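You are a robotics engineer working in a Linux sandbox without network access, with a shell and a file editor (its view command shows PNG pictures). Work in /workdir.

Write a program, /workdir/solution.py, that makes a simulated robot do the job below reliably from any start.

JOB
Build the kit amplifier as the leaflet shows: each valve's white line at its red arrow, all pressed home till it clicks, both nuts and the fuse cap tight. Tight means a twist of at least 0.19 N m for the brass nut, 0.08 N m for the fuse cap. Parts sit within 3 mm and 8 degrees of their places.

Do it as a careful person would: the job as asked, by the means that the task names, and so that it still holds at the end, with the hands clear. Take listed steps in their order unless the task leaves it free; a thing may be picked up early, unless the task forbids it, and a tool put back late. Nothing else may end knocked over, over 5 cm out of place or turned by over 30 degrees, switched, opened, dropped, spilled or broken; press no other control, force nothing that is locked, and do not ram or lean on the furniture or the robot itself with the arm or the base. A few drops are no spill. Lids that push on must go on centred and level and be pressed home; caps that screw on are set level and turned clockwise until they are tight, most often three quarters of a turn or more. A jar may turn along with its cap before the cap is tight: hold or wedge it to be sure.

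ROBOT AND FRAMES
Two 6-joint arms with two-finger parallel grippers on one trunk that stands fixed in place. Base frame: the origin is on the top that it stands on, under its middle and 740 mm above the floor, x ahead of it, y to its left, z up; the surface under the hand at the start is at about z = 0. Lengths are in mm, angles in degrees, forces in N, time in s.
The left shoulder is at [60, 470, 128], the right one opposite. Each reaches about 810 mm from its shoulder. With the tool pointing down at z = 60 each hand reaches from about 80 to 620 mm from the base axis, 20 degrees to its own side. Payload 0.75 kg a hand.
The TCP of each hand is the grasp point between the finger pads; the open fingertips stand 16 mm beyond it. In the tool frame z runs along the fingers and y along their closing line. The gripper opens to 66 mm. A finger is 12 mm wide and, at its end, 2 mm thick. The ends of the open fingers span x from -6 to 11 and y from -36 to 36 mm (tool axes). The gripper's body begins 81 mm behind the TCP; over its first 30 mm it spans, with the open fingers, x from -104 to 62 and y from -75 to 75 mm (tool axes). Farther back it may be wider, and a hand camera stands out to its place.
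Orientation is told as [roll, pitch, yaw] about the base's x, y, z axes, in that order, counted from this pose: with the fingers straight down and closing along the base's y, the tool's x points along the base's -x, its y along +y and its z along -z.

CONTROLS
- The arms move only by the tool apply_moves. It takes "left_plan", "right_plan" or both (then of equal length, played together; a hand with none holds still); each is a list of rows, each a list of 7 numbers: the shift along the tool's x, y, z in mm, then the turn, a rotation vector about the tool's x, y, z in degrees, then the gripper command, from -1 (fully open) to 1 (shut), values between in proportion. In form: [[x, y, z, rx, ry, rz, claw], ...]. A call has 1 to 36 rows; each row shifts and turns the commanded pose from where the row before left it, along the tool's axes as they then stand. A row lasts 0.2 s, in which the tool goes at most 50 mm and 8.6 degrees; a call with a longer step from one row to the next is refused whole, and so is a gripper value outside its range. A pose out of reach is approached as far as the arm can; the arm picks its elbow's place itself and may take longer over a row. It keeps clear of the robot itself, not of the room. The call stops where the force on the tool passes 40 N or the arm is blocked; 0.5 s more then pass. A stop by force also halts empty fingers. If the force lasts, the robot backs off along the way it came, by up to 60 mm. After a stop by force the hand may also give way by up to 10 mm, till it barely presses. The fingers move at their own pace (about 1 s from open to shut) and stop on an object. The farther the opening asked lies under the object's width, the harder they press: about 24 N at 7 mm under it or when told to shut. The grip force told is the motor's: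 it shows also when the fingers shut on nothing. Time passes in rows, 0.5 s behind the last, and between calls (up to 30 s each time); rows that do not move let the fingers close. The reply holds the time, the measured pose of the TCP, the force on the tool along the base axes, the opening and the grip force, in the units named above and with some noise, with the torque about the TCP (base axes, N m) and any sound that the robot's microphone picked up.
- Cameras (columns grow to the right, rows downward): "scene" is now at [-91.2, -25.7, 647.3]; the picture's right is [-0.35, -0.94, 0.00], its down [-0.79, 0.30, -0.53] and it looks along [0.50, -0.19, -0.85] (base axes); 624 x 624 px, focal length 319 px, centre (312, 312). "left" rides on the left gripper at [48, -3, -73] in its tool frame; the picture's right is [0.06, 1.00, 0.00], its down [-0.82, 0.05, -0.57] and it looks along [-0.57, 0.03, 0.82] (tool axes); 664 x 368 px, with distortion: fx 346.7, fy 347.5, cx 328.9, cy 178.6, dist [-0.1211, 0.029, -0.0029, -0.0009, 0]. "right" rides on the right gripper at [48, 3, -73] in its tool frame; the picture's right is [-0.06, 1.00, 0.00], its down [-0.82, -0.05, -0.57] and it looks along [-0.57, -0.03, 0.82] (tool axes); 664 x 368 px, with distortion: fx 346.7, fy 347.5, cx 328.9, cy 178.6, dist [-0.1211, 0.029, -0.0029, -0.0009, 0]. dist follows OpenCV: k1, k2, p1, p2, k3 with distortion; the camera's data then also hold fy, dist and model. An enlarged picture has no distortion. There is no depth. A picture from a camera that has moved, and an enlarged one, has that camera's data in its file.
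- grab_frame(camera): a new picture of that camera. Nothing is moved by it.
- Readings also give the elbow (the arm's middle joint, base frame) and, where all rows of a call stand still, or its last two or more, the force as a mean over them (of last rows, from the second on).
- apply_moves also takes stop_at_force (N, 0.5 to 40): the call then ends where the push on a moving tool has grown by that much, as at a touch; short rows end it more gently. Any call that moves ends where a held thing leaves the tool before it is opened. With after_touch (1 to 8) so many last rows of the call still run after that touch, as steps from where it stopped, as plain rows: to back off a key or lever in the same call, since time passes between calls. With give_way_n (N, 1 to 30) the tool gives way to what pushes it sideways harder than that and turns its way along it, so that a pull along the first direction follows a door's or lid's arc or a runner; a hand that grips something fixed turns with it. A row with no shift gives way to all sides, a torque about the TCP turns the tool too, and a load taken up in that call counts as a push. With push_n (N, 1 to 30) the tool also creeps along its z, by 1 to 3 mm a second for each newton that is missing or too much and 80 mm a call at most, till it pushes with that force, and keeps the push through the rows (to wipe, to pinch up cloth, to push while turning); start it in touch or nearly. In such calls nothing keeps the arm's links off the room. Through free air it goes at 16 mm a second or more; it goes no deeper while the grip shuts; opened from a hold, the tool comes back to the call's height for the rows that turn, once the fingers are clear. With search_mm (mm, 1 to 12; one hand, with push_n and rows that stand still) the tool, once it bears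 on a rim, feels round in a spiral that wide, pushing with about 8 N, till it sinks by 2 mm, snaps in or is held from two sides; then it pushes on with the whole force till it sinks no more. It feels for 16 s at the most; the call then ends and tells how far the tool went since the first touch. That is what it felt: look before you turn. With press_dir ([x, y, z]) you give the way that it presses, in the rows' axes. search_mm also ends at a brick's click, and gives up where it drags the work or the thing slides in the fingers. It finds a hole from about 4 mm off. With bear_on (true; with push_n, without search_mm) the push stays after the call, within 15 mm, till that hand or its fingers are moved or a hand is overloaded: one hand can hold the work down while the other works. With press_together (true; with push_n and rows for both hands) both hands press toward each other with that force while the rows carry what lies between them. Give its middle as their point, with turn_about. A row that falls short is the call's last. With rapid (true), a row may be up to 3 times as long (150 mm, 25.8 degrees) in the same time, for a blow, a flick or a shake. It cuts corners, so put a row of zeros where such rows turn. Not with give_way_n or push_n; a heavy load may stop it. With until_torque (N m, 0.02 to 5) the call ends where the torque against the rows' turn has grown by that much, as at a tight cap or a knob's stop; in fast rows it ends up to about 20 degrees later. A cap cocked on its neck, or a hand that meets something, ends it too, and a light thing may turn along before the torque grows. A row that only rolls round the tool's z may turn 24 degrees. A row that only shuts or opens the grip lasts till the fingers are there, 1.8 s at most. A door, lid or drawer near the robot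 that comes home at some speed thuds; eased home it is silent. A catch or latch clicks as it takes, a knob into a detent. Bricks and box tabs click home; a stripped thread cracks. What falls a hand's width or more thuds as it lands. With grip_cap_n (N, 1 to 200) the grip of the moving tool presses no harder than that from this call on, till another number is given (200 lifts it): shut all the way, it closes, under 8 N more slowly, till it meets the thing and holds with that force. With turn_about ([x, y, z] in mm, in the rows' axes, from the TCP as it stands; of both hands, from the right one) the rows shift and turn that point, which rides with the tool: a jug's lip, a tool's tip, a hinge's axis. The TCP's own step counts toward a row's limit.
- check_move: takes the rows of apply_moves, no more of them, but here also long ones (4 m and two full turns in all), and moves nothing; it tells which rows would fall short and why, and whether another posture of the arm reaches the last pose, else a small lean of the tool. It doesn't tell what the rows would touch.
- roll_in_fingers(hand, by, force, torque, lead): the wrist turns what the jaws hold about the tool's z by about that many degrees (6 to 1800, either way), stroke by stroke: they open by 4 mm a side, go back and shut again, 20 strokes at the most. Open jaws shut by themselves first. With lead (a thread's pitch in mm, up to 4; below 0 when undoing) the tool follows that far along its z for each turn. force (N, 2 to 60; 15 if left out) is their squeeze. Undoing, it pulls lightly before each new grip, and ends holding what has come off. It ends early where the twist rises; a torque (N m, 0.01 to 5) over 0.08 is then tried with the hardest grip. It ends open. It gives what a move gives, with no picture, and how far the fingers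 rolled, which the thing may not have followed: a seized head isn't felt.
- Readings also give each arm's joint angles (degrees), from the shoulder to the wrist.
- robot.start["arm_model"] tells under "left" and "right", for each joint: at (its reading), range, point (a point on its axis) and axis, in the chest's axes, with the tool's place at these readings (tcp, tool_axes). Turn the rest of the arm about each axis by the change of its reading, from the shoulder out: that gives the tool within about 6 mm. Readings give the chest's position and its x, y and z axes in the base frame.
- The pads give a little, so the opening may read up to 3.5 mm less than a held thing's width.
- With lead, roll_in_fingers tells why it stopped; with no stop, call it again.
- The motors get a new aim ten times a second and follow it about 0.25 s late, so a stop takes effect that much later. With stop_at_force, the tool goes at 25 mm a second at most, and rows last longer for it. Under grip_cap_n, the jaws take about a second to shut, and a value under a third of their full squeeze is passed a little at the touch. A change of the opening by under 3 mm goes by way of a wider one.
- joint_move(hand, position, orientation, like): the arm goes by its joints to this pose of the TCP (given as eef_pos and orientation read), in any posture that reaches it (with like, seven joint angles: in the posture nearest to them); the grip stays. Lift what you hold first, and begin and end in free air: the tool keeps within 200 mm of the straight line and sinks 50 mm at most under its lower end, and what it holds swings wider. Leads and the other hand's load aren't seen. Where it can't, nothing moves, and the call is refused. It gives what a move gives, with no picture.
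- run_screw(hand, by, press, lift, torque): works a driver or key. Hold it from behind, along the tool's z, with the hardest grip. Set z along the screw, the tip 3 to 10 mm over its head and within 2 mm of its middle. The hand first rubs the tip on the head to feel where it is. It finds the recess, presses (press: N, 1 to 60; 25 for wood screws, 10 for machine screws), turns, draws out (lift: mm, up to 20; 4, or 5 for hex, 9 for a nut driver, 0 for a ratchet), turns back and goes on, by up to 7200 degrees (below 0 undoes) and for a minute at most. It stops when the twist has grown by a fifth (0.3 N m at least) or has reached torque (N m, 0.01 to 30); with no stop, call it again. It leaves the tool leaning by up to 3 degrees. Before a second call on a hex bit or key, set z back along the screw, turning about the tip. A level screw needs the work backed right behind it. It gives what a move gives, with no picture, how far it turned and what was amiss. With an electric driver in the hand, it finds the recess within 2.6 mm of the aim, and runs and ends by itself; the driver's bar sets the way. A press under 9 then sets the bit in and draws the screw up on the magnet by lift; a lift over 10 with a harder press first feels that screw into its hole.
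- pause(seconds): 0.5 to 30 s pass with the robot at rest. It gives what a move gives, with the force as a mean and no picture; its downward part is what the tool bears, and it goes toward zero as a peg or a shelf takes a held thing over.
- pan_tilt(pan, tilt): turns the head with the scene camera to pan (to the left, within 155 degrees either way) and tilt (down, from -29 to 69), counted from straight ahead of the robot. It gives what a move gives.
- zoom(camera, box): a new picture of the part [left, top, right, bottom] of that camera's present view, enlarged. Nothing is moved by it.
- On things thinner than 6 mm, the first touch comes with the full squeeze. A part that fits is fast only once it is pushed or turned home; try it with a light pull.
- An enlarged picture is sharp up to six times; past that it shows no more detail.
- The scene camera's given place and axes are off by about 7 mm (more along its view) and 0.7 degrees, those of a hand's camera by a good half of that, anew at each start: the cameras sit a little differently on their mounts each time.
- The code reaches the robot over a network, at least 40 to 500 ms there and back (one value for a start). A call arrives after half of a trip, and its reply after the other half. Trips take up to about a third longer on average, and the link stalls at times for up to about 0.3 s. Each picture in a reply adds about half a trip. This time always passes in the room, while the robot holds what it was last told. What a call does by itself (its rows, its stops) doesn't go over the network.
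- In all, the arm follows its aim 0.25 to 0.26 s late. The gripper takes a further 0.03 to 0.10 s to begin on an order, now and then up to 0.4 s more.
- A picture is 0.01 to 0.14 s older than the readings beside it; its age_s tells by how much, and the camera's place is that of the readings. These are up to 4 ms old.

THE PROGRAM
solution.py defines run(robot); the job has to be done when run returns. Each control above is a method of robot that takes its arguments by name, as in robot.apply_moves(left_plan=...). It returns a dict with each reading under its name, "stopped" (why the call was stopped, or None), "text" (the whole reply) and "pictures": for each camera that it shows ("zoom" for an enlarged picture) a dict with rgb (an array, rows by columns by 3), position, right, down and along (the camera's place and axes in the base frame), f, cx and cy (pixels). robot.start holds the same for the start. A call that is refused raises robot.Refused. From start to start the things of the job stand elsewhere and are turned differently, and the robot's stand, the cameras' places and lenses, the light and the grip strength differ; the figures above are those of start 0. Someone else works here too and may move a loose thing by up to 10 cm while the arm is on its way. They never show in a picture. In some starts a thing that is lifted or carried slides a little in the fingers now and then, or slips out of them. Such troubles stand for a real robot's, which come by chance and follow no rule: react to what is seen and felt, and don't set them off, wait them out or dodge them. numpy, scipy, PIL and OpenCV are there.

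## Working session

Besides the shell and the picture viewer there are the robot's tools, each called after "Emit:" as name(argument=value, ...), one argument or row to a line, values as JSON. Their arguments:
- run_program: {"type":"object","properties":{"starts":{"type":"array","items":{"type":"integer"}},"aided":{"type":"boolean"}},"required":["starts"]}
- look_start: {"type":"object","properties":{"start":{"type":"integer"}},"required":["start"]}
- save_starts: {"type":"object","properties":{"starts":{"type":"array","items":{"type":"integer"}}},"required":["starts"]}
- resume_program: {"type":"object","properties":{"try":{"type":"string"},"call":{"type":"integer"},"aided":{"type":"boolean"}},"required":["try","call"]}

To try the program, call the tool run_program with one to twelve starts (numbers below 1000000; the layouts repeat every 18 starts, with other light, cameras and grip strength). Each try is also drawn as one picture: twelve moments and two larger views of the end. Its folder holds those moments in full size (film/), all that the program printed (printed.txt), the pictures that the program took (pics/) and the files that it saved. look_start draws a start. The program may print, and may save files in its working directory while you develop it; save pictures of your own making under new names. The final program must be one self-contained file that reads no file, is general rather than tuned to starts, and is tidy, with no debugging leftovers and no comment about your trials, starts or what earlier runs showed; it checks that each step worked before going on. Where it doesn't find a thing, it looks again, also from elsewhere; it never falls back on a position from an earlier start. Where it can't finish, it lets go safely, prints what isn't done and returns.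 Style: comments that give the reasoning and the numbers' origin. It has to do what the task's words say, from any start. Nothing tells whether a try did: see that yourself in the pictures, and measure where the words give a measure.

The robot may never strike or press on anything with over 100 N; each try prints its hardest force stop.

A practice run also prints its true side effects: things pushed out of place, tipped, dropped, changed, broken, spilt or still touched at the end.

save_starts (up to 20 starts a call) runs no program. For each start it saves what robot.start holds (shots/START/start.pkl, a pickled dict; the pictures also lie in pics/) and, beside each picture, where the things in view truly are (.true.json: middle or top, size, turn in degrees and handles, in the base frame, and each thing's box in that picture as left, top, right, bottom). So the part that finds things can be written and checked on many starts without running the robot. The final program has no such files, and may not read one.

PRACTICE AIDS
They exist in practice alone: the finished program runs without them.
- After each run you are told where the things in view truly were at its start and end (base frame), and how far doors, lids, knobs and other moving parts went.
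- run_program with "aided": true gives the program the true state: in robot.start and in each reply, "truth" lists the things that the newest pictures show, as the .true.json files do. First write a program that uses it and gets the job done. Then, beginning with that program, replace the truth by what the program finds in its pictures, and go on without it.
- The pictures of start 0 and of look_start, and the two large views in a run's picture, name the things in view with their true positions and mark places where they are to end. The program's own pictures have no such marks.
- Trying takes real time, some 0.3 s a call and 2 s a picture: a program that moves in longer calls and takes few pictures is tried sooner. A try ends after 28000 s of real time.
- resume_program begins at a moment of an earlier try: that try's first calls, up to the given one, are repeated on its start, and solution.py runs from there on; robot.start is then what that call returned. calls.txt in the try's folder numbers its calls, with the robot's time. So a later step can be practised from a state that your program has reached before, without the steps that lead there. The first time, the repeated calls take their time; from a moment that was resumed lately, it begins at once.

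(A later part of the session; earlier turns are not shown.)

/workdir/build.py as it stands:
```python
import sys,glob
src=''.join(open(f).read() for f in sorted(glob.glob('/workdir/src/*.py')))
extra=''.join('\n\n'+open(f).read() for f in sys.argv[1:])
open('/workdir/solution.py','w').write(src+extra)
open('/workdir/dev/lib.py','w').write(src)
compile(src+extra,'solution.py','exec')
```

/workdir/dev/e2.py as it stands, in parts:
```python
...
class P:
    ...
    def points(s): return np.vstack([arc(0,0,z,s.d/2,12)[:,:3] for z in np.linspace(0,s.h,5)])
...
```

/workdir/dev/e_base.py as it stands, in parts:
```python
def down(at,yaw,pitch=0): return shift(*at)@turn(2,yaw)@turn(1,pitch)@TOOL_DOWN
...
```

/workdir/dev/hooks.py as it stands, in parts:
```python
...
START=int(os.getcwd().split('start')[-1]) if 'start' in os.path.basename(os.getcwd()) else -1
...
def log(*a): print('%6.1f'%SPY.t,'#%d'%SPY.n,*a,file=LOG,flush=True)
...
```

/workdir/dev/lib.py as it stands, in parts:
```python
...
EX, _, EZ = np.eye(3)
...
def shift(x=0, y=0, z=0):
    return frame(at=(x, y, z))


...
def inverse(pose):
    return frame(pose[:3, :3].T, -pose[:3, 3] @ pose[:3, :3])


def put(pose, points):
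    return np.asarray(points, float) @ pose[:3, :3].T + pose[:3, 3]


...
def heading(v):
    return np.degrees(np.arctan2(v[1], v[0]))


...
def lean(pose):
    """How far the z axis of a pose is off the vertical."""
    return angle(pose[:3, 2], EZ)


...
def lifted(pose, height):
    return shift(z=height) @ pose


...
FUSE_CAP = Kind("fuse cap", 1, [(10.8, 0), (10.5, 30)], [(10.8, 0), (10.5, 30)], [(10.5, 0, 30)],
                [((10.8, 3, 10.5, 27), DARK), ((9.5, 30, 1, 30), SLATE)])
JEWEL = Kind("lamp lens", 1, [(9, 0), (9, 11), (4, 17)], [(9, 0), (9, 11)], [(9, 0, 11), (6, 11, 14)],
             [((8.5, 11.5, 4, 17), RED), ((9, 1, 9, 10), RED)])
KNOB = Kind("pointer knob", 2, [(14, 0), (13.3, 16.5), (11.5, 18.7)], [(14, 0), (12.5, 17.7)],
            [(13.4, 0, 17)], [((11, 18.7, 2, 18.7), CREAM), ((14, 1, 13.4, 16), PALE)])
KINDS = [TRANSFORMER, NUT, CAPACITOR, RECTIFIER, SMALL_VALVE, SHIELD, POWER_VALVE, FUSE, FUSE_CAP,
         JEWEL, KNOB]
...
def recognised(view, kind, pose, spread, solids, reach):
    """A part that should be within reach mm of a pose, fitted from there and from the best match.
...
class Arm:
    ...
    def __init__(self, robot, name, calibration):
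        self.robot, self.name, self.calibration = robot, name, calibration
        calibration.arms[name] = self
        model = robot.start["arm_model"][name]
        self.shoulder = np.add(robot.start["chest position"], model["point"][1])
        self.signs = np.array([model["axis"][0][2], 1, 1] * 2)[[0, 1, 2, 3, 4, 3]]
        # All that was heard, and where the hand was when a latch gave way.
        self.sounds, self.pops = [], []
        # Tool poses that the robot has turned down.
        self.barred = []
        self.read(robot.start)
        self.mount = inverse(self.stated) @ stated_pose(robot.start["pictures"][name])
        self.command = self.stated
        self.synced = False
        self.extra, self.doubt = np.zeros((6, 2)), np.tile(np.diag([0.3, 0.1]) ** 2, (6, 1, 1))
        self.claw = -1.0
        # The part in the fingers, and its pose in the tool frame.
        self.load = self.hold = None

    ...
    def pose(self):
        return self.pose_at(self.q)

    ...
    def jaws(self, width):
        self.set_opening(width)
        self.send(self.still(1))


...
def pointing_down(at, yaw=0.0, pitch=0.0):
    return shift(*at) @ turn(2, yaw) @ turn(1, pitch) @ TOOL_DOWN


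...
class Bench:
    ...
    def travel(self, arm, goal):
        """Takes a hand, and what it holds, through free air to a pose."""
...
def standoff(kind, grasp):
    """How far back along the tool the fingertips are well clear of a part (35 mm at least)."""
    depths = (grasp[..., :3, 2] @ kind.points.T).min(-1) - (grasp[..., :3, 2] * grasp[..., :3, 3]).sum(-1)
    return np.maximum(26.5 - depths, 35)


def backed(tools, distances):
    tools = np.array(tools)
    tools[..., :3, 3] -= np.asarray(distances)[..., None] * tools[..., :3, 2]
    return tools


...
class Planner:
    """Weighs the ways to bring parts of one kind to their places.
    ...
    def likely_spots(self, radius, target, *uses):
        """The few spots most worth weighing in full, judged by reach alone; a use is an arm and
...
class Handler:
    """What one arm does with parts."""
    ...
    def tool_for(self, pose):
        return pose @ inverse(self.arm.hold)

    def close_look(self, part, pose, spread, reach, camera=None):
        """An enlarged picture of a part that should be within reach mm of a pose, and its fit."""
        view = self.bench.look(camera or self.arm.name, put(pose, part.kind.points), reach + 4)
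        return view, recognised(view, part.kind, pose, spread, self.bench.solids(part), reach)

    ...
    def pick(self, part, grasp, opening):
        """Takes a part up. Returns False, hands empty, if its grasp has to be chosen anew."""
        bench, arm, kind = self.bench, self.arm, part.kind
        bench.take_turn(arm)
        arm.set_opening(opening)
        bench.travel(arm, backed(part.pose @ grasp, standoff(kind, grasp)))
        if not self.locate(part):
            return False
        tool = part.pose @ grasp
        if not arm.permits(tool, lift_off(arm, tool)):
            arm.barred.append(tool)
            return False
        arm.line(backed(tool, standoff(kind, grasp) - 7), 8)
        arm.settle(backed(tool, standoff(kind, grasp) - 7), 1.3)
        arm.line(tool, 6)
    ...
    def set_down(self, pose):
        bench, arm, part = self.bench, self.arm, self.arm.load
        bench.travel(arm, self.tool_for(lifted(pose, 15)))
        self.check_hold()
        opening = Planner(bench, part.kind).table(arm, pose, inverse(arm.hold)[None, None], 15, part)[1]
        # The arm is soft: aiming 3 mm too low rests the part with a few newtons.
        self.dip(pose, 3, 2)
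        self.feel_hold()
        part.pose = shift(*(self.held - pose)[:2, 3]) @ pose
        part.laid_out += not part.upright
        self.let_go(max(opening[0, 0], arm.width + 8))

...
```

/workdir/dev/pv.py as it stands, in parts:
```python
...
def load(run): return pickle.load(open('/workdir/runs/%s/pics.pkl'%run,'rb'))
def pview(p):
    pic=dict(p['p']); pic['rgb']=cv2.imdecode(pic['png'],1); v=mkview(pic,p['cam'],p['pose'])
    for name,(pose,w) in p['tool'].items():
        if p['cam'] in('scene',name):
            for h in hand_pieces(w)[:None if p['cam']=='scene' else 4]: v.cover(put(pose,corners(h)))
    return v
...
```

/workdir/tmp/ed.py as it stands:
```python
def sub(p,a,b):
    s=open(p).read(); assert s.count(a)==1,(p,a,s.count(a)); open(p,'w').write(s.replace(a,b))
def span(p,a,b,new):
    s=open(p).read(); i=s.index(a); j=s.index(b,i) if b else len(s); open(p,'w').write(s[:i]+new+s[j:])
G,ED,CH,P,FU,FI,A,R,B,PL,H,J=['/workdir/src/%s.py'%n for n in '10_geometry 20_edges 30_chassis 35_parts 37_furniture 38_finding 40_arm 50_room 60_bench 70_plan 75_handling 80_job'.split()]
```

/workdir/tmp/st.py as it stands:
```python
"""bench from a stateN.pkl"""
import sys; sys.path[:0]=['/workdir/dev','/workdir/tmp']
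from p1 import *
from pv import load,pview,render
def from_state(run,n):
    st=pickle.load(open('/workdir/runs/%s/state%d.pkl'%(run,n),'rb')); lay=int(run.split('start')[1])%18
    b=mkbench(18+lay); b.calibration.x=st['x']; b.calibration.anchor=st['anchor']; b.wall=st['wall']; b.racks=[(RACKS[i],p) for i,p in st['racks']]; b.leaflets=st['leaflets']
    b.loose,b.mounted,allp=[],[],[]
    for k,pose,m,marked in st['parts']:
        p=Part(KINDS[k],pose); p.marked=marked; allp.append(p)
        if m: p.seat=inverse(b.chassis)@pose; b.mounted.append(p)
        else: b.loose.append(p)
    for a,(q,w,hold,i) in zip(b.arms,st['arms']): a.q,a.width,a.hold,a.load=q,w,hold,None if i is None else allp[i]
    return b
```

```bash
cd /workdir && cat src/38_finding.py
```

```text
# ---------------------------------------------------------------------------------------------
# Finding things in a picture
# ---------------------------------------------------------------------------------------------

def seen_outline(shape, solids=()):
    """A shape's outline as Fit asks for it, less what the solids hide."""
    def outline(view, pose):
        rows = shape.outline(put(inverse(pose), view.eye))
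        shown = unhidden(np.column_stack([put(pose, rows[:, :3]), rows]), view.eye, solids)
        return shown[:, 3:]
    return outline


def table_spots(view, zone, spacing, height=0.0):
    """Points of a grid over a zone (x, x, y, y) whose surroundings the view shows."""
    x, y = np.meshgrid(*[np.arange(low + spacing / 2, high + spacing / 2, spacing)
                         for low, high in (zone[:2], zone[2:])])
    spots = np.stack([x.ravel(), y.ravel(), 0 * x.ravel() + height], 1)
    around = spots[:, None] + arc(0, 0, 0, 0.4 * spacing, 6)[:, :3]
    return spots[view.shows(view.project(around)).any(1)]


def matches(edges, shape, attitudes, zone, spacing, least):
    """Poses of a shape that score at least so much, the best first.

    An attitude is a pose but for its place on the table. Perspective changes the outline little
    within a cell of the grid, so there it is only slid about.
    """
    view, found = edges.view, []
    cells = table_spots(view, zone, spacing, put(attitudes[0], shape.middle)[2])
    cells = [cell for cell in cells if edges.busy(cell, 0.6 * spacing + shape.middle[2])]
    for attitude in attitudes:
        middle = put(attitude, shape.middle)
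        for cell in cells:
            spot = np.array([*cell[:2], middle[2]])
            pose = shift(*(spot - middle)) @ attitude
            outline = shape.outline(put(inverse(pose), view.eye))
            score, offset = edges.best(moved(pose, outline[::len(outline) // 150 + 1]), 0.62 * spacing * view.scale(spot))
            if score > least:
                there = view.on_level(view.project(spot) + offset, middle[2])
                found.append((score, shift(*(there - spot)) @ pose))
    return [pose for _, pose in sorted(found, key=lambda entry: -entry[0])]


def distinct(poses, shape, count, apart, turned=180):
    """The first so many poses, less each that is much like one before it."""
    kept, middles, axes = [], np.zeros((0, 3)), np.zeros((0, 3))
    for pose in poses:
        middle = put(pose, shape.middle)
        alike = (length(middles - middle) < apart) & (axes @ pose[:3, 2] >= np.cos(np.radians(turned)))
        if len(kept) < count and not alike.any():
            kept.append(pose)
            middles, axes = np.vstack([middles, middle]), np.vstack([axes, pose[:3, 2]])
    return kept


def likeness(views, shape, pose, solids=()):
    """How well the views show a shape at a pose: 0.5 to 0.9 if it is there, else under 0.45.

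    That is its edges' mean score, less up to 0.4 for wrong colours. A glimpse counts less. Of two
    faces of one colour the better counts, since the other may gleam or be seen through.
    """
    scores, penalty = [], 0.0
    for view in views:
        scores.append(agreement(view, moved(pose, seen_outline(shape, solids)(view, pose))))
        misses = {}
        for points, colour in shape.painted(put(inverse(pose), view.eye)):
            pixels = view.project(unhidden(put(pose, points), view.eye, solids))
            pixels = pixels[view.shows(pixels)]
            if len(pixels) > 3:
                red, green, blue = np.log(view.sample(pixels, view.rgb) + 6.0).T
                tints = np.stack([red - green, blue - green, (red + green + blue) / 3], 1)
                off = abs(tints - np.clip(tints, *np.transpose(colour))) @ (1.5, 1.5, 0.4)
                grain = max(np.median(view.sample(pixels, view.slopes)) - 3, 0) / 15 * (colour in PLAIN)
                misses[colour] = min(misses.get(colour, np.inf), np.percentile(off, 40) + grain)
        penalty += sum(misses.values())
    scores = np.concatenate(scores)
    whole = len(shape.outline(put(inverse(pose), views[0].eye)))
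    return scores.sum() / max(len(scores), 0.4 * whole, 25) - min(penalty, 0.4)


def find_furniture(views, shape, yaws, zone, others):
    """The pose of a large thing that stands flat, not where the others do; None if there is none."""
    def best(guesses):
        poses = [Fit(views, seen_outline(shape), guess, (8, 8, 0.01, 0.01, 0.01, 5), (8, 5, 3, 2)).pose
                 for guess in guesses]
        return max(((likeness(views, shape, pose), pose) for pose in poses), key=lambda entry: entry[0])

    edges = EdgeMap(views[0].without(others), max(3 * views[0].scale(300 * EX), 1.5))
    spacing = 100 - 0.5 * shape.middle[2]  # A tall thing's outline changes sooner with its place.
    guesses = matches(edges, shape, [turn(2, yaw) for yaw in yaws], zone, spacing, 0.03)[:20]
    if guesses:
        # Lines that run side by side can hold a fit in the wrong place, so it is shaken once.
        pose = best(guesses)[1]
        score, pose = best([pose @ shift(x) @ turn(2, yaw) for x in (-6, 0, 6) for yaw in (-3, 0, 3)])
        if score > 0.55:
            return pose
    return None


def table_end(view):
    """The y at which the table's wood ends on the right, or goes out of sight. The wood has
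    log(red / blue) over 0.4, walls under 0.15."""
    x, y = np.meshgrid(np.arange(250, 660, 10), np.arange(-560, -900, -3))
    pixels = view.project(np.stack([x, y, 0 * x], -1))
    red, _, blue = np.log(view.sample(pixels, view.rgb) + 6.0).T
    wooden = ((red - blue > 0.27).T & view.shows(pixels)).sum(1) > 5
    return min(y[wooden, 0], default=0)


def rested(kind, pose, eye, supports):
    """One picture tells distance poorly: slides a pose along the line of sight till it lies as
    low as it can without sinking into anything. The supports' sides may be 4 mm off."""
    sight, fars = unit(put(pose, kind.middle) - eye), np.arange(-30, 30, 0.5)
    poses = np.array([shift(*(far * sight)) @ pose for far in fars])
    sunk = np.maximum(-np.max([clearances(supports, shift(*aside) @ poses, kind.points)
                               for aside in arc(0, 0, 0, 4, 6)[:, :3]], 0), 0)
    return poses[(poses[:, 2, 3] + 0.25 * abs(fars) + 3 * sunk + 100 * (sunk > 5)).argmin()]


def on_head(kind, pose):
    return pose @ shift(z=kind.height) @ turn(1, 180)


def tipped(kind):
    """Attitudes of a part that has fallen: flat, propped on something, or on its head."""
    attitudes = [turn(2, yaw) @ turn(1, tilt) for tilt in ((90, 65) if kind.height > 50 else (90,))
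                 for yaw in np.arange(0, 360, 10 if kind.height > 30 else 20)]
    attitudes += [turn(1, 180)] * (kind in FLAT_TOPPED)
    return [lifted(pose, -put(pose, kind.points)[:, 2].min()) for pose in attitudes]


class Part:
    """A part, where it is, and whether its line or pointer is known to follow that pose."""

    def __init__(self, kind, pose, score=0.0):
        self.kind, self.pose, self.score = kind, pose, score
        self.marked = self.strained = self.clicked = self.doubted = False
        self.place, self.seat, self.turned = None, None, 0.0
        # How often it has been laid flat to get at it, and taken out again to sit straighter.
        self.laid_out = self.reseats = 0

    @property
    def centre(self):
        return put(self.pose, self.kind.middle)

    @property
    def solid(self):
        return self.kind.solid(self.pose)

    @property
    def upright(self):
        return lean(self.pose) < 12

    def overlaps(self, other):
        return any(b.solid.gap(put(a.pose, a.kind.points * (0.5, 0.5, 1)))[12:-12].min() < -1
                   for a, b in ((self, other), (other, self)))


# How far a rough match may be off, along and about the part's own axes.
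STANDING, FALLEN = (4, 4, 0.01, 0.01, 0.01, 0.01), (6, 6, 6, 8, 8, 0.01)


def in_the_way(solids, view, kind, pose):
    """The solids that may hide some of a part."""
    middle = put(pose, kind.middle)
    return [solid for solid in solids if solid.gap([middle])[0] > 0
            and (solid.low < np.maximum(middle + kind.height, view.eye)).all()
            and (solid.high > np.minimum(middle - kind.height, view.eye)).all()]


def sighting(views, kind, pose, spread, solids):
    """A part fitted to the views from a rough pose, and scored."""
    hiding = in_the_way(solids, views[0], kind, pose)
    reaches = max(views[0].scale(pose[:3, 3]) / 1.7, 1) * np.array([4, 3, 2, 2])
    pose = Fit(views, seen_outline(kind, hiding), pose, spread, reaches).pose
    return Part(kind, pose, likeness(views, kind, pose, hiding))


def recognised(view, kind, pose, spread, solids, reach):
    """A part that should be within reach mm of a pose, fitted from there and from the best match.
    A rack's hole can match better than the part does: so if the fit is poor, a wide reach is
    searched once more, a ninth at a time."""
    def matched(x, y, reach):
        middle = put(shift(x, y) @ pose, kind.middle)
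        offset = edges.best(moved(shift(x, y) @ pose, outline), reach * scale)[1]
        return shift(*view.on_level(view.project(middle) + offset, middle[2]) - middle + (x, y, 0)) @ pose

    def best(guesses):
        return max((sighting([view], kind, guess, spread, solids) for guess in guesses),
                   key=lambda part: part.score)

    scale = view.scale(put(pose, kind.middle))
    outline = seen_outline(kind, in_the_way(solids, view, kind, pose))(view, pose)
    if not len(outline):
        return best([pose])
    edges = EdgeMap(view, 0.8 * scale)
    part = best([pose, matched(0, 0, reach)])
    if part.score < 0.45 and reach > 10:
        asides = np.array([-2, 0, 2]) * reach / 3
        part = max(part, best(matched(x, y, reach / 3) for x in asides for y in asides),
                   key=lambda part: part.score)
    return part


def regripped(view, kind, pose, pads, slides, spread, solids):
    """Fits of a held part that has slid down, or tipped about the pads' x or y, each with what it
    has to score more than an unmoved fit to be believed."""
    scale, tall, hold = view.scale(put(pose, kind.middle)), kind.height > 40, inverse(pads) @ pose
    edges, guesses = EdgeMap(view, 0.8 * scale), []
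    for slide, swing, roll in itertools.product(slides, range(-12, 13, 3 if tall else 12),
                                                (-4, 0, 4) if tall else (0,)):
        guess = lifted(pads, -slide) @ turn(1, swing) @ turn(0, roll) @ hold
        outline, middle = moved(guess, kind.outline(put(inverse(guess), view.eye))), put(guess, kind.middle)
        outline = outline[view.shows(view.project(outline[:, :3]))]
        if len(outline) > 10:
            score, offset = edges.best(outline, 2 * scale)
            aside = view.on_level(view.project(middle) + offset, middle[2]) - middle
            doubt = 0.08 + 0.004 * (abs(slide) + abs(swing) + abs(roll))
            guesses.append((score - doubt, doubt, shift(*aside) @ guess))
    return [(sighting([view], kind, guess, spread, solids), doubt)
            for _, doubt, guess in sorted(guesses, key=lambda entry: -entry[0])[:8]]


def perched(view, kind, seat, solids):
    """The best fit of a part that has caught on a rim a little above its seat, and leans there."""
    guesses = [lifted(seat, height) @ turn(2, way) @ turn(1, tilt)
               for height in (0, 6) for way in range(0, 360, 45) for tilt in (12, 24)]
    return max((recognised(view, kind, guess, (0.3, 0.3, 0.15, 0.8, 0.8, 0.01), solids, 5) for guess in guesses),
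               key=lambda part: part.score)


def shaken(views, part, solids):
    """The best fit round about a fallen part's: its many like edges can hold a fit awry."""
    kind = part.kind
    for _ in range(2):
        about = part.pose @ shift(*kind.middle)
        shakes = np.vstack([np.diag([0, 0, 4, 6, 8, 0])[2:5] * sign for sign in (-1, 1)])
        part = max([part] + [sighting(views, kind, about @ twist(x) @ shift(*-kind.middle), FALLEN,
                                      solids) for x in shakes], key=lambda part: part.score)
    return part


def stands_out(view, pose):
    """Whether a lying fuse's white body is lighter than what is on both sides of it, as the long
    edges of the racks are not."""
    aside = unit(np.cross(pose[:3, 2], view.eye - pose[:3, 3]))
    body = put(pose, np.outer(range(9, 24, 2), EZ))
    tones = [np.median(view.sample(view.project(body + k * aside)).min(-1)) for k in (-6.5, 0, 6.5)]
    return tones[1] > max(tones[::2]) + 15


def find_parts(views, wanted, zone, supports, racks, known, level=0.0):
    """The parts that views show in a zone at a level, no more of a kind than wanted says.

    supports are the solids of the furniture, racks the racks with their poses, and known the
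    parts that are accounted for. What stands clearly is taken first; the kinds that are still
    missing then are sought in every attitude, among the edges that nothing explains.
    """
    def standing(kind):
        poses = matches(edges, kind, [shift(z=level)], zone, spacing, 0.12)
        holes = [pose @ shift(0, y, z) for rack, pose in racks
                 for y, _, z, kinds in rack.holes if kind in kinds]
        parts = [sighting(views, kind, pose, STANDING, solids())
                 for pose in distinct(poses, kind, 10, 3)]
        return [part for part in parts if clearances(supports, [part.pose], kind.points) > -6] + [
            sighting(views, kind, pose, STANDING, solids()) for pose in holes
            if zone[0] < pose[0, 3] < zone[1] and zone[2] < pose[1, 3] < zone[3]]

    def fallen(kind):
        poses = matches(edges, kind, [lifted(pose, level) for pose in tipped(kind)], zone,
                        2 * spacing, 0.05)
        poses = sorted(poses, key=lambda pose: kind is FUSE and not stands_out(view, pose))
        parts = [sighting(views, kind, pose, FALLEN, solids()) for pose in distinct(poses, kind, 50, 6, 8)]
        for part in sorted(parts, key=lambda part: -part.score + doubt(part))[:5]:
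            part = shaken(views, part, solids())
            if len(views) == 1:
                part.pose = rested(kind, part.pose, view.eye, supports)
            if clearances(supports, [part.pose], kind.points) > -4:
                yield part

    def doubt(part):
        """Squat parts seldom fall over, and their few edges fit in many places."""
        if part.kind is FUSE:
            return 0.1 if stands_out(view, part.pose) else 0.42
        return 0.25 * (part.kind.height < 50)

    def merit(part):
        """A part that neither stands nor lies needs something to lean on. Any small ring looks like
        a standing fuse, which is likely only in a rack's hole (4 mm up), and any black knob looks
        much like the fuse cap."""
        kind, unpropped = part.kind, False
        if 12 < abs(lean(part.pose) - 90) < 78:
            middle = put(part.pose, kind.points[abs(kind.points[:, 2] / kind.height - 0.6) < 0.3])
            unpropped = min(solid.gap(middle).min() for solid in solids()) > 4
        if part.upright:
            return part.score - 0.15 * (kind is FUSE and part.pose[2, 3] < level + 2) - 0.09 * (kind is FUSE_CAP)
        return part.score - doubt(part) - 0.15 * unpropped

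    def take(parts, least):
        for part in sorted(parts, key=merit, reverse=True):
            kind = part.kind
            if (merit(part) > least and kind in missing()
                    and not any(part.overlaps(other) for other in known + found)):
                # Edges that a part just taken explains or hides no longer count for this one.
                hiding = in_the_way(solids(), view, kind, part.pose)
                part.score = min(part.score, likeness(views, kind, part.pose, hiding) + 0.1)
                if merit(part) > least:
                    found.append(part)

    def missing():
        return [kind for kind in wanted if sum(part.kind is kind for part in found) < wanted[kind]]

    def solids():
        return supports + [part.solid for part in known + found]

    view, found = views[0], []
    ground = view.on_level(view.centre, level)
    scale, spacing = view.scale(ground), min(length(ground - view.eye) / 14, 45)
    view = view.without([solid for solid in supports if solid.high[2] > level + 20])
    edges = EdgeMap(view, 1.1 * scale)
    take([part for kind in missing() for part in standing(kind)], 0.6)
    if missing():
        edges = EdgeMap(view.without([part.solid for part in known + found]), 1.5 * scale)
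        take([part for kind in missing() for part in standing(kind)], 0.52)
        take([part for kind in missing() for part in (*standing(kind), *fallen(kind))], 0.42)
    return found


# A valve's white line runs up its base: the base's radius, and the heights between which to look.
BASES = {RECTIFIER: (16.2, 13, 26), POWER_VALVE: (16.2, 13, 26), SMALL_VALVE: (10.5, 8, 11.3)}
DEGREES = np.arange(360)


def ridges(view, rings, width):
    """For each degree round some rings, how much lighter it is than both its sides."""
    tone = np.median(view.sample(view.project(rings)).min(-1), 0)
    tone = np.mean([np.roll(tone, k) for k in range(-int(width / 4), int(width / 4) + 1)], 0)
    sides = np.roll(tone, int(width)), np.roll(tone, -int(width))
    return tone - np.maximum(*sides), tone - np.minimum(*sides)


def peak(values, near, span):
    """The middle of the hump of some values by degree that lies within a span of a degree."""
    around = near + np.arange(-span, span + 1)
    values = np.nan_to_num(values[around % 360])
    weights = np.maximum(values - 0.4 * values.max(), 0) + 1e-9
    return weights @ around / weights.sum()


def line_contrast(view, kind, pose):
    """How clearly a white line of 2.2 mm shows at each degree round a valve; NaN where unseen."""
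    radius, low, high = BASES[kind]
    rings = np.array([moved(pose, arc(0, 0, z, radius, 360, -0.5, 359.5))[:, :3]
                      for z in np.linspace(low, high, 5)])
    facing = heading(put(inverse(pose), view.eye))
    seen = (abs(wrap(DEGREES - facing)) < 58) & view.shows(view.project(rings)).all(0)
    return np.where(seen, ridges(view, rings, np.degrees(2.2 / radius))[0], np.nan)


def pointer_turn(view, pose):
    """How far a knob's black pointer lies from the +y of its pose; None if it doesn't show."""
    rings = np.array([moved(pose, arc(0, 0, KNOB.height, r, 360, -0.5, 359.5))[:, :3]
                      for r in np.linspace(6, 10, 5)])
    darkness = -ridges(view, rings, 18)[1]
    return wrap(peak(darkness, darkness.argmax(), 15) - 90) if darkness.max() > 25 else None


def agreed_line(contrasts):
    """The degree at which all views that have it in sight show a line (None if there is none),
    and whether two of them do. The line's contrast is 40 and more, the grain's under 10."""
    nearby = np.fmax.reduce([np.roll(contrasts, k, 1) for k in range(-4, 5)]) + 0 * contrasts
    least = np.nan_to_num(np.fmin.reduce(nearby))
    best = least.argmax()
    if least[best] < 14:
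        return None, False
    seeing = contrasts[np.isfinite(contrasts[:, best])]
    return np.mean([peak(view, best, 14) for view in seeing]), len(seeing) > 1
```

```bash
cd /workdir/tmp && cat > e51.py <<'E'
from ed import *
sub(H,"""    def close_look(self""",'''    def approach(self, tool, before):
        """Travels to just before a tool pose. If the hand doesn't get there, later plans avoid it."""
        self.arm.barred.append(tool)
        self.bench.travel(self.arm, before)
        self.arm.barred.pop()

    def close_look(self''')
sub(H,"""        bench.travel(arm, backed(part.pose @ grasp, standoff(kind, grasp)))
""","""        self.approach(part.pose @ grasp, backed(part.pose @ grasp, standoff(kind, grasp)))
""")
sub(H,"""        bench.travel(arm, self.tool_for(lifted(pose, 15)))
""","""        self.approach(self.tool_for(pose), self.tool_for(lifted(pose, 15)))
""")
sub(A,"# Tool poses that the robot has turned down.","# Tool poses that the robot has turned down, or to which no way was found.")
E
python3 e51.py; cd ..; python3 build.py; cat tmp/p1.py | head -60; python3 tmp/p1.py 29 19 22 2>&1 | tail -40 | cut -c1-200
```

```text
import sys; sys.path[:0]=['dev','tmp']
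from data import *
np.set_printoptions(precision=0)
F=pickle.load(open('tmp/furn.pkl','rb'))
class R: start=pickle.load(open('shots/0/start.pkl','rb'))
Arm.permits=lambda a,*p: True
def mkbench(n):
    S,v,ov=views_of(n); b=Bench(R); b.calibration.free_chassis(S['chassis']); b.mosaic=v; b.overview=ov; b.racks=list(zip(RACKS,F[n]['R'])); b.leaflets=F[n]['L']
    b.loose=[Part(KINDS[k_],p,s) for k_,p,s in pickle.load(open('tmp/parts%d.pkl'%n,'rb'))]
    if n==29: [p for p in b.loose if p.kind is FUSE_CAP][0].pose=shift(135,-575)
    b.wall=min([table_end(ov)+4]+[p.centre[1]-75 for p in b.loose]); b.adopt=lambda *a: None; L=list(b.loose); b.map_parts(); b.loose=L
    for a in b.arms: a.q=a.solve(b.home(a)); a.width=66
    return b
def goto(b,a,T):
    pts=[BODY_POINTS,finger_points(a.width)]+([put(a.hold,a.load.kind.points)] if a.load else [])
    try: a.q=route(a,T,b.obstacles(a.load),np.vstack(pts),b.wall)[-1]
    except Trouble as e: a.q=a.solve(T) if a.solve(T) is not None else a.q; return '!'+str(e)
    return ''
tl=lambda T: round(angle(T[:3,2],-EZ))
if __name__=='__main__':
  rng=np.random.default_rng(0)
  for n in map(int,sys.argv[1:]):
    b=mkbench(n); t0=time.time(); out=[]; relays=0
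    for kind,places in [(s.kind,s.places) for s in steps()]:
        while places:
            pl=Planner(b,kind); parts=[p for p in b.loose if p.kind is kind]
            part,place,way=pl.choose(parts,places); places.remove(place); txt=''; tot=way[0]
            for hop in range(5):
                if np.isinf(way[0]): txt+=' STUCK'; break
                _,a,G,op,_=way; T=part.pose@G
                for o in b.arms:
                    if o is not a and length(o.pose[:3,3]-b.home(o)[:3,3])>60: txt+=goto(b,o,b.home(o))
                a.width=op; txt+=goto(b,a,backed(T,standoff(kind,G)))+' %s^%d/%d'%(a.name[0],tl(T),(op-girth(kind,G))/2)
                if kind in KEYED and not part.marked: y=turn(2,rng.uniform(0,360)); part.pose=part.pose@y; G=inverse(y)@G; part.marked=True
                a.load,a.hold,a.width=part,inverse(G),girth(kind,G); a.q=a.reach(lifted(T,25)); pl=Planner(b,kind); way=pl.best(part,place,[a])
                if np.isinf(way[0]): txt+=' STUCK2'; a.load=None; break
                spot=way[4]
                if spot is None:
                    c=pl.at_place(a,place,(SPINS@G)[None],part)[0][0]; k=0 if kind in KEYED else c.argmin(); T=b.chassis@place.seat@SPINS[k]@G
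                    txt+=goto(b,a,lifted(T,place.rims[0]+10))+' in %d c%.1f'%(tl(T),c[k]); a.load=None; a.q=a.reach(backed(T,standoff(kind,G))); break
                T=spot@G; txt+=goto(b,a,lifted(T,15))+' v%d@%d,%d'%(tl(T),*spot[:2,3]); part.pose=spot; part.laid_out=not part.upright; a.load=None; a.q=a.reach(backed(T,standoff(kind,G))); relays+=1
                way=Planner(b,kind).best(part,place,b.arms)
            b.loose.remove(part); part.seat=place.seat; b.mounted.append(part)
            if tot>7 or '!' in txt or 'STUCK' in txt or hop>1: out.append('%s %.0f:%s'%(kind.name,tot,txt))
    print(n,'%.0fs'%(time.time()-t0),'relays',relays,' | '.join(out),flush=True)
Traceback (most recent call last):
  File "/workdir/tmp/p1.py", line 27, in <module>
    part,place,way=pl.choose(parts,places); places.remove(place); txt=''; tot=way[0]
                   ~~~~~~~~~^^^^^^^^^^^^^^
  File "/workdir/dev/lib.py", line 2185, in choose
    ways = {(part, place): self.best(part, place, self.bench.arms) if vacant(place, part) else (np.inf,)
                           ~~~~~~~~~^^^^^^^^^^^^^^^^^^^^^^^^^^^^^^
  File "/workdir/dev/lib.py", line 2168, in best
    ways = [(way[0], arm, *way[1:]) for arm in arms for way in self.ways(part, place, arm, direct)]
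                                                               ~~~~~~~~~^^^^^^^^^^^^^^^^^^^^^^^^^^
  File "/workdir/dev/lib.py", line 2137, in ways
    taking, openings = self.table(arm, part.pose, grasps, 25, part)
                       ~~~~~~~~~~^^^^^^^^^^^^^^^^^^^^^^^^^^^^^^^^^^
  File "/workdir/dev/lib.py", line 1999, in table
    self.spare_base(arm, tools, standoff(self.kind, grasps), gaps, openings, costs)
    ~~~~~~~~~~~~~~~^^^^^^^^^^^^^^^^^^^^^^^^^^^^^^^^^^^^^^^^^^^^^^^^^^^^^^^^^^^^^^^^
  File "/workdir/dev/lib.py", line 2021, in spare_base
    if gaps[k] > 13 or known < 4 and permitted(k):
                                     ~~~~~~~~~^^^
  File "/workdir/dev/lib.py", line 2010, in permitted
    arm.jaws(openings[k])
    ~~~~~~~~^^^^^^^^^^^^^
  File "/workdir/dev/lib.py", line 1468, in jaws
    self.send(self.still(1))
    ~~~~~~~~~^^^^^^^^^^^^^^^
  File "/workdir/dev/lib.py", line 1307, in send
    reply = self.read(self.robot.apply_moves(**{self.name + "_plan": rows}, **options))
                      ^^^^^^^^^^^^^^^^^^^^^^
AttributeError: type object 'R' has no attribute 'apply_moves'
```

```bash
cd /workdir && sed -i 's/^Arm.permits=lambda a,\*p: True/Arm.permits=lambda a,*p: True; Arm.jaws=lambda a,w: None/' tmp/p1.py; python3 tmp/p1.py 29 19 22 2>&1 | tail -40 | cut -c1-600; grep -v "chassis \|dip\|hold \[" runs/027_start171/log.txt | sed -n 1,60p | cut -c1-200
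```

```text
29 15s relays 4 small valve 11: r^32/3 v60@45,-185 r^0/9 in 0 c0.0
19 14s relays 4 rectifier valve 8: r^29/9 v60@45,-215 r^0/9 in 0 c0.0
22 11s relays 3 rectifier valve 9: r^31/9 v60@45,-185 r^12/9 in 12 c0.7
  76.0 #29 SURVEY
  76.0 #39    missing [] racks 3 leaflets 2 fallen [] min score 0.62
  76.0 #39 PICK pointer knob left at [372.  340.4   9.4] lean 0 tilt 45 open 45.0 score 0.89
 110.8 #41    look locate 0.71 moved(tool) [ 1.7 -2.6  1.6] turn 0.0 w 45.0 no truth
 110.8 #41 PICK pointer knob left at [368.8 339.3   9.4] lean 0 tilt 45 open 45.0 score 0.89
 113.1 #43    look locate 0.70 moved(tool) [ 0.1 -0.1  0. ] turn 0.0 w 45.0 no truth
 121.7 #48 SET DOWN [400.3 453.1  14. ]
 132.7 #50    look check_hold 0.54 moved(tool) [ 1.6  0.3 -2.3] turn 0.3 w 27.2 no truth
 140.9 #54 PICK pointer knob left at [405.2 445.   14. ] lean 90 tilt 135 open 46.0 score 0.89
 151.3 #57    look locate 0.68 moved(tool) [-2.6 -0.1 -0.1] turn 1.3 w 45.2 no truth
 151.3 #57 PICK pointer knob left at [409.  438.7  13.8] lean 89 tilt 135 open 46.0 score 0.89
 153.6 #59    look locate 0.59 moved(tool) [ 0.3 -0.3 -1.4] turn 0.6 w 45.2 no truth
 171.8 #72    look check_hold 0.41 moved(tool) [-4.8  1.2  4.4] turn 0.3 w 26.9 no truth
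 171.8 #72 SET DOWN [555.  385.   18.7]
 171.8 #72 TROUBLE out of reach ['reach', 'route', 'travel', 'set_down', 'flipping']
 171.8 #72 RECOVER
 176.2 #73 SET DOWN [525.  315.6  14. ]
 189.6 #76    look check_hold 0.64 moved(tool) [ 0.4 -0.   0.2] turn 0.5 w 26.9 no truth
 200.8 #82 SURVEY
 206.4 #93    missing [] racks 3 leaflets 2 fallen ['pointer knob'] min score 0.62
 206.4 #93 PICK pointer knob left at [470.9 196.9   9.4] lean 0 tilt 0 open 45.0 score 0.87
 228.6 #95    look locate 0.73 moved(tool) [ 0.3  2.5 -0. ] turn 0.0 w 44.9 true-mine [ 1.2 -0.2  0.6] yaw -99 tilt 0 z [0.0, 19.0]
 228.6 #95 PICK pointer knob left at [468.4 196.2   9.4] lean 0 tilt 12 open 45.0 score 0.87
 235.8 #97    look locate 0.73 moved(tool) [-1.2  0.5  0.2] turn 0.0 w 44.9 true-mine [0.5 1.  0.5] yaw 3 tilt 0 z [0.0, 19.0]
 251.3 #107 MOUNT pointer knob [ 30. -66.]
 256.5 #109    look check_hold 0.62 moved(tool) [-0.5  0.1 -0.4] turn 0.0 w 27.1 true-mine [-2.   2.   1.5] yaw -3 tilt 1 z [73.0, 92.0]
 274.0 #120       [apply_moves] heard: snap
 274.0 #120      lower -2 [ 1.9  0.5 -0.4 -0.  -0.6  0.1] F [-0.2, -0.4, -0.2] [0.04, 0.11, 0.01] w 27.1 
 274.0 #120    inserted True ['snap'] tool lean 13
 277.2 #124    look confirm 0.68 moved(tool) [-0.5  0.1 -0.4] turn 1.3 w 45.7 no truth
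 277.2 #124    mounted no truth likeness 0.67
 277.2 #124 PICK pointer knob left at [524.3 323.8  14. ] lean 90 tilt 60 open 37.0 score 0.89
 285.7 #126    look locate 0.35 moved(tool) [ 1.  -0.7 -1.5] turn 0.7 w 37.3 no truth
 285.7 #127 PICK pointer knob left at [526.9 306.    9.4] lean 0 tilt 12 open 45.0 score 0.89
 296.6 #129    look locate -0.04 moved(tool) [-2.  14.1  0.5] turn 0.0 w 44.9 no truth
 296.6 #130 TROUBLE the pointer knob is not where it was seen ['locate', 'pick', 'deliver', 'advance', 'noisy']
 296.6 #130 RECOVER
 296.6 #130 SURVEY
 304.9 #141    missing [] racks 3 leaflets 2 fallen ['pointer knob'] min score 0.62
 304.9 #141 PICK pointer knob left at [523.4 326.   13.9] lean 89 tilt 90 open 45.0 score 0.82
 325.4 #143    look locate 0.37 moved(tool) [ 0.1 -0.4 -1.7] turn 0.5 w 44.9 no truth
 325.4 #144 PICK pointer knob left at [523.  325.3  13.8] lean 88 tilt 75 open 45.0 score 0.82
 332.9 #146    look locate 0.34 moved(tool) [ 0.8 -0.  -2.8] turn 0.8 w 44.9 no truth
 332.9 #147 PICK pointer knob left at [521.5 317.4   9.4] lean 0 tilt 12 open 45.0 score 0.82
 340.0 #149    look locate 0.29 moved(tool) [-9.9  6.9  2.1] turn 0.0 w 44.9 no truth
 340.0 #150 TROUBLE the pointer knob is not where it was seen ['locate', 'pick', 'deliver', 'advance', 'noisy']
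 340.0 #150 RECOVER
 340.0 #150 SURVEY
 349.5 #161    missing [] racks 3 leaflets 2 fallen ['pointer knob'] min score 0.62
 349.5 #161 PICK pointer knob left at [523.  326.1  13.8] lean 88 tilt 75 open 46.0 score 0.84
 369.6 #163    look locate 0.35 moved(tool) [-1.1 -0.2  0.5] turn 0.5 w 46.0 no truth
 369.6 #164 PICK pointer knob left at [524.1 317.3   9.3] lean 0 tilt 0 open 45.0 score 0.84
 374.1 #166    look locate 0.20 moved(tool) [-0.6 -8.6 -0. ] turn 0.0 w 44.9 no truth
 374.1 #167 TROUBLE the pointer knob is not where it was seen ['locate', 'pick', 'deliver', 'advance', 'noisy']
 374.1 #167 RECOVER
 374.1 #167 SURVEY
 384.9 #178    missing [] racks 3 leaflets 2 fallen ['pointer knob'] min score 0.62
 384.9 #178 PICK pointer knob left at [524.8 327.   14. ] lean 88 tilt 90 open 45.0 score 0.82
 413.0 #180    look locate 0.37 moved(tool) [-0.6 -1.5 -1.2] turn 0.4 w 44.9 no truth
 413.0 #181 PICK pointer knob left at [523.2 325.8  13.8] lean 89 tilt 90 open 45.0 score 0.82
```

```bash
cd /workdir/tmp && cat > e52.py <<'E'
from ed import *
sub(FI,"""                off = abs(tints - np.clip(tints, *np.transpose(colour))) @ (1.5, 1.5, 0.4)
""","""                low, high = np.transpose(colour)
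                # An end face that stands on its edge gets a third of the light.
                low[2] -= (1 - abs(pose[2, 2])) * (np.ptp(points[:, 2]) == 0)
                off = abs(tints - np.clip(tints, low, high)) @ (1.5, 1.5, 0.4)
""")
E
python3 e52.py; cd ..; python3 build.py; cat dev/pv.py; cat > tmp/r5.py <<'E'
from st import *
np.set_printoptions(precision=1,suppress=True,linewidth=200)
for p in load('027_start171'):
    if p['tag']=='locate' and 'guess' in p and lean(p['guess'])>40:
        v=pview(p); s=recognised(v,KINDS[p['kind']],p['guess'],p['spread'],[],12); print(p['n'],'%.2f -> %.2f'%(p['score'],s.score))
E
python3 tmp/r5.py
```

```text
"""pv.py RUN n n n : montage of logged pictures with the fits drawn"""
import sys; sys.path[:0]=['/workdir/dev']
from data import *
def load(run): return pickle.load(open('/workdir/runs/%s/pics.pkl'%run,'rb'))
def pview(p):
    pic=dict(p['p']); pic['rgb']=cv2.imdecode(pic['png'],1); v=mkview(pic,p['cam'],p['pose'])
    for name,(pose,w) in p['tool'].items():
        if p['cam'] in('scene',name):
            for h in hand_pieces(w)[:None if p['cam']=='scene' else 4]: v.cover(put(pose,corners(h)))
    return v
def render(p,dots=True):
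    v=pview(p); img=v.rgb.copy()
    if dots:
        cs,_=cv2.findContours(v.covered,cv2.RETR_LIST,cv2.CHAIN_APPROX_SIMPLE); cv2.drawContours(img,cs,-1,(0,120,255),1)
        if 'seen' in p:
            k=KINDS[p['kind']]
            for pose,col in((p['guess'],(255,0,255)),(p['seen'],(0,255,0))):
                px,_=in_picture(v,moved(pose,k.outline(put(inverse(pose),v.eye))))
                for q in px[v.shows(px,0)]: cv2.circle(img,tuple(map(int,q.round())),1,col,-1)
        else: img=draw(v,moved(p['chassis'],chassis_outline(put(inverse(p['chassis']),v.eye))),img)
    cv2.putText(img,'%d %s'%(p['n'],p['tag']),(5,15),0,.5,(255,255,0),1); return img
if __name__=='__main__':
    P=load(sys.argv[1]); dots=not os.environ.get('RAW'); ims=[render([p for p in P if p['n']==int(n)][-1],dots) for n in sys.argv[2:]]
    mont(ims,'/workdir/tmp/v.png',min(len(ims),int(os.environ.get('COLS',2))),float(os.environ.get('SC',1)))
57 0.68 -> 0.68
59 0.59 -> 0.59
126 0.35 -> 0.64
143 0.37 -> 0.62
146 0.34 -> 0.61
163 0.35 -> 0.59
180 0.37 -> 0.65
183 0.35 -> 0.61
200 0.33 -> 0.59
217 0.39 -> 0.60
220 0.37 -> 0.61
240 0.33 -> 0.64
255 0.53 -> 0.54
274 0.08 -> 0.43
```

```bash
cd /workdir && cat dev/only_drop.py
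```

```text
ONLY={}
DROP={135:25,142:-25}
_mount=Handler.mount
def dropping(h,place):
    if START in DROP and place.kind is FUSE:
        tilt=DROP.pop(START); b,a=h.bench,h.arm
        spot=Planner(b,FUSE).likely_spots(40,a.pose[:3,3],(a,inverse(a.hold)[None,None]))[0][0]
        yaw=heading(spot[:3,3]-a.shoulder)
        b.travel(a,pointing_down(spot[:3,3]+42*EZ,yaw+40*(START%3-1),tilt)); a.jaws(24); log('DROPPED at',spot[:3,3]); raise Trouble('dropped on purpose')
    return _mount(h,place)
Handler.mount=dropping
```

```bash
cd /workdir && cp dev/only.py dev/only_flip.py && cat > dev/only.py <<'E'
ONLY={155:[7,8],173:[7,8],137:[7,8],119:[7,8],171:[10],144:[9,10],160:[7,8],150:[9,10]}
DROP={171:[(KNOB,40),(KNOB,-35)],144:[(JEWEL,35),(KNOB,55)],160:[(FUSE_CAP,30),(FUSE_CAP,-25)],150:[(JEWEL,None),(KNOB,None)],119:[(FUSE_CAP,None)]}
_mount=Handler.mount
def dropping(h,place):
    if DROP.get(START) and place.kind is DROP[START][0][0]:
        tilt=DROP[START].pop(0)[1]; b,a=h.bench,h.arm
        if tilt is None: T=shift(*(put(b.chassis,np.array([-70,-45,105.]))-a.pose[:3,3]))@a.pose
        else:
            spot=Planner(b,place.kind).likely_spots(40,a.pose[:3,3],(a,inverse(a.hold)[None,None]))[0][0]
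            T=pointing_down(spot[:3,3]+90*EZ,heading(spot[:3,3]-a.shoulder)+40*(START%3-1),tilt)
        try: b.travel(a,T)
        except Trouble: pass
        a.jaws(45); a.jaws(0); log('DROPPED at',a.pose[:3,3])
    return _mount(h,place)
Handler.mount=dropping
E
python3 build.py dev/hooks.py dev/only.py
```

```text
(no output)
```

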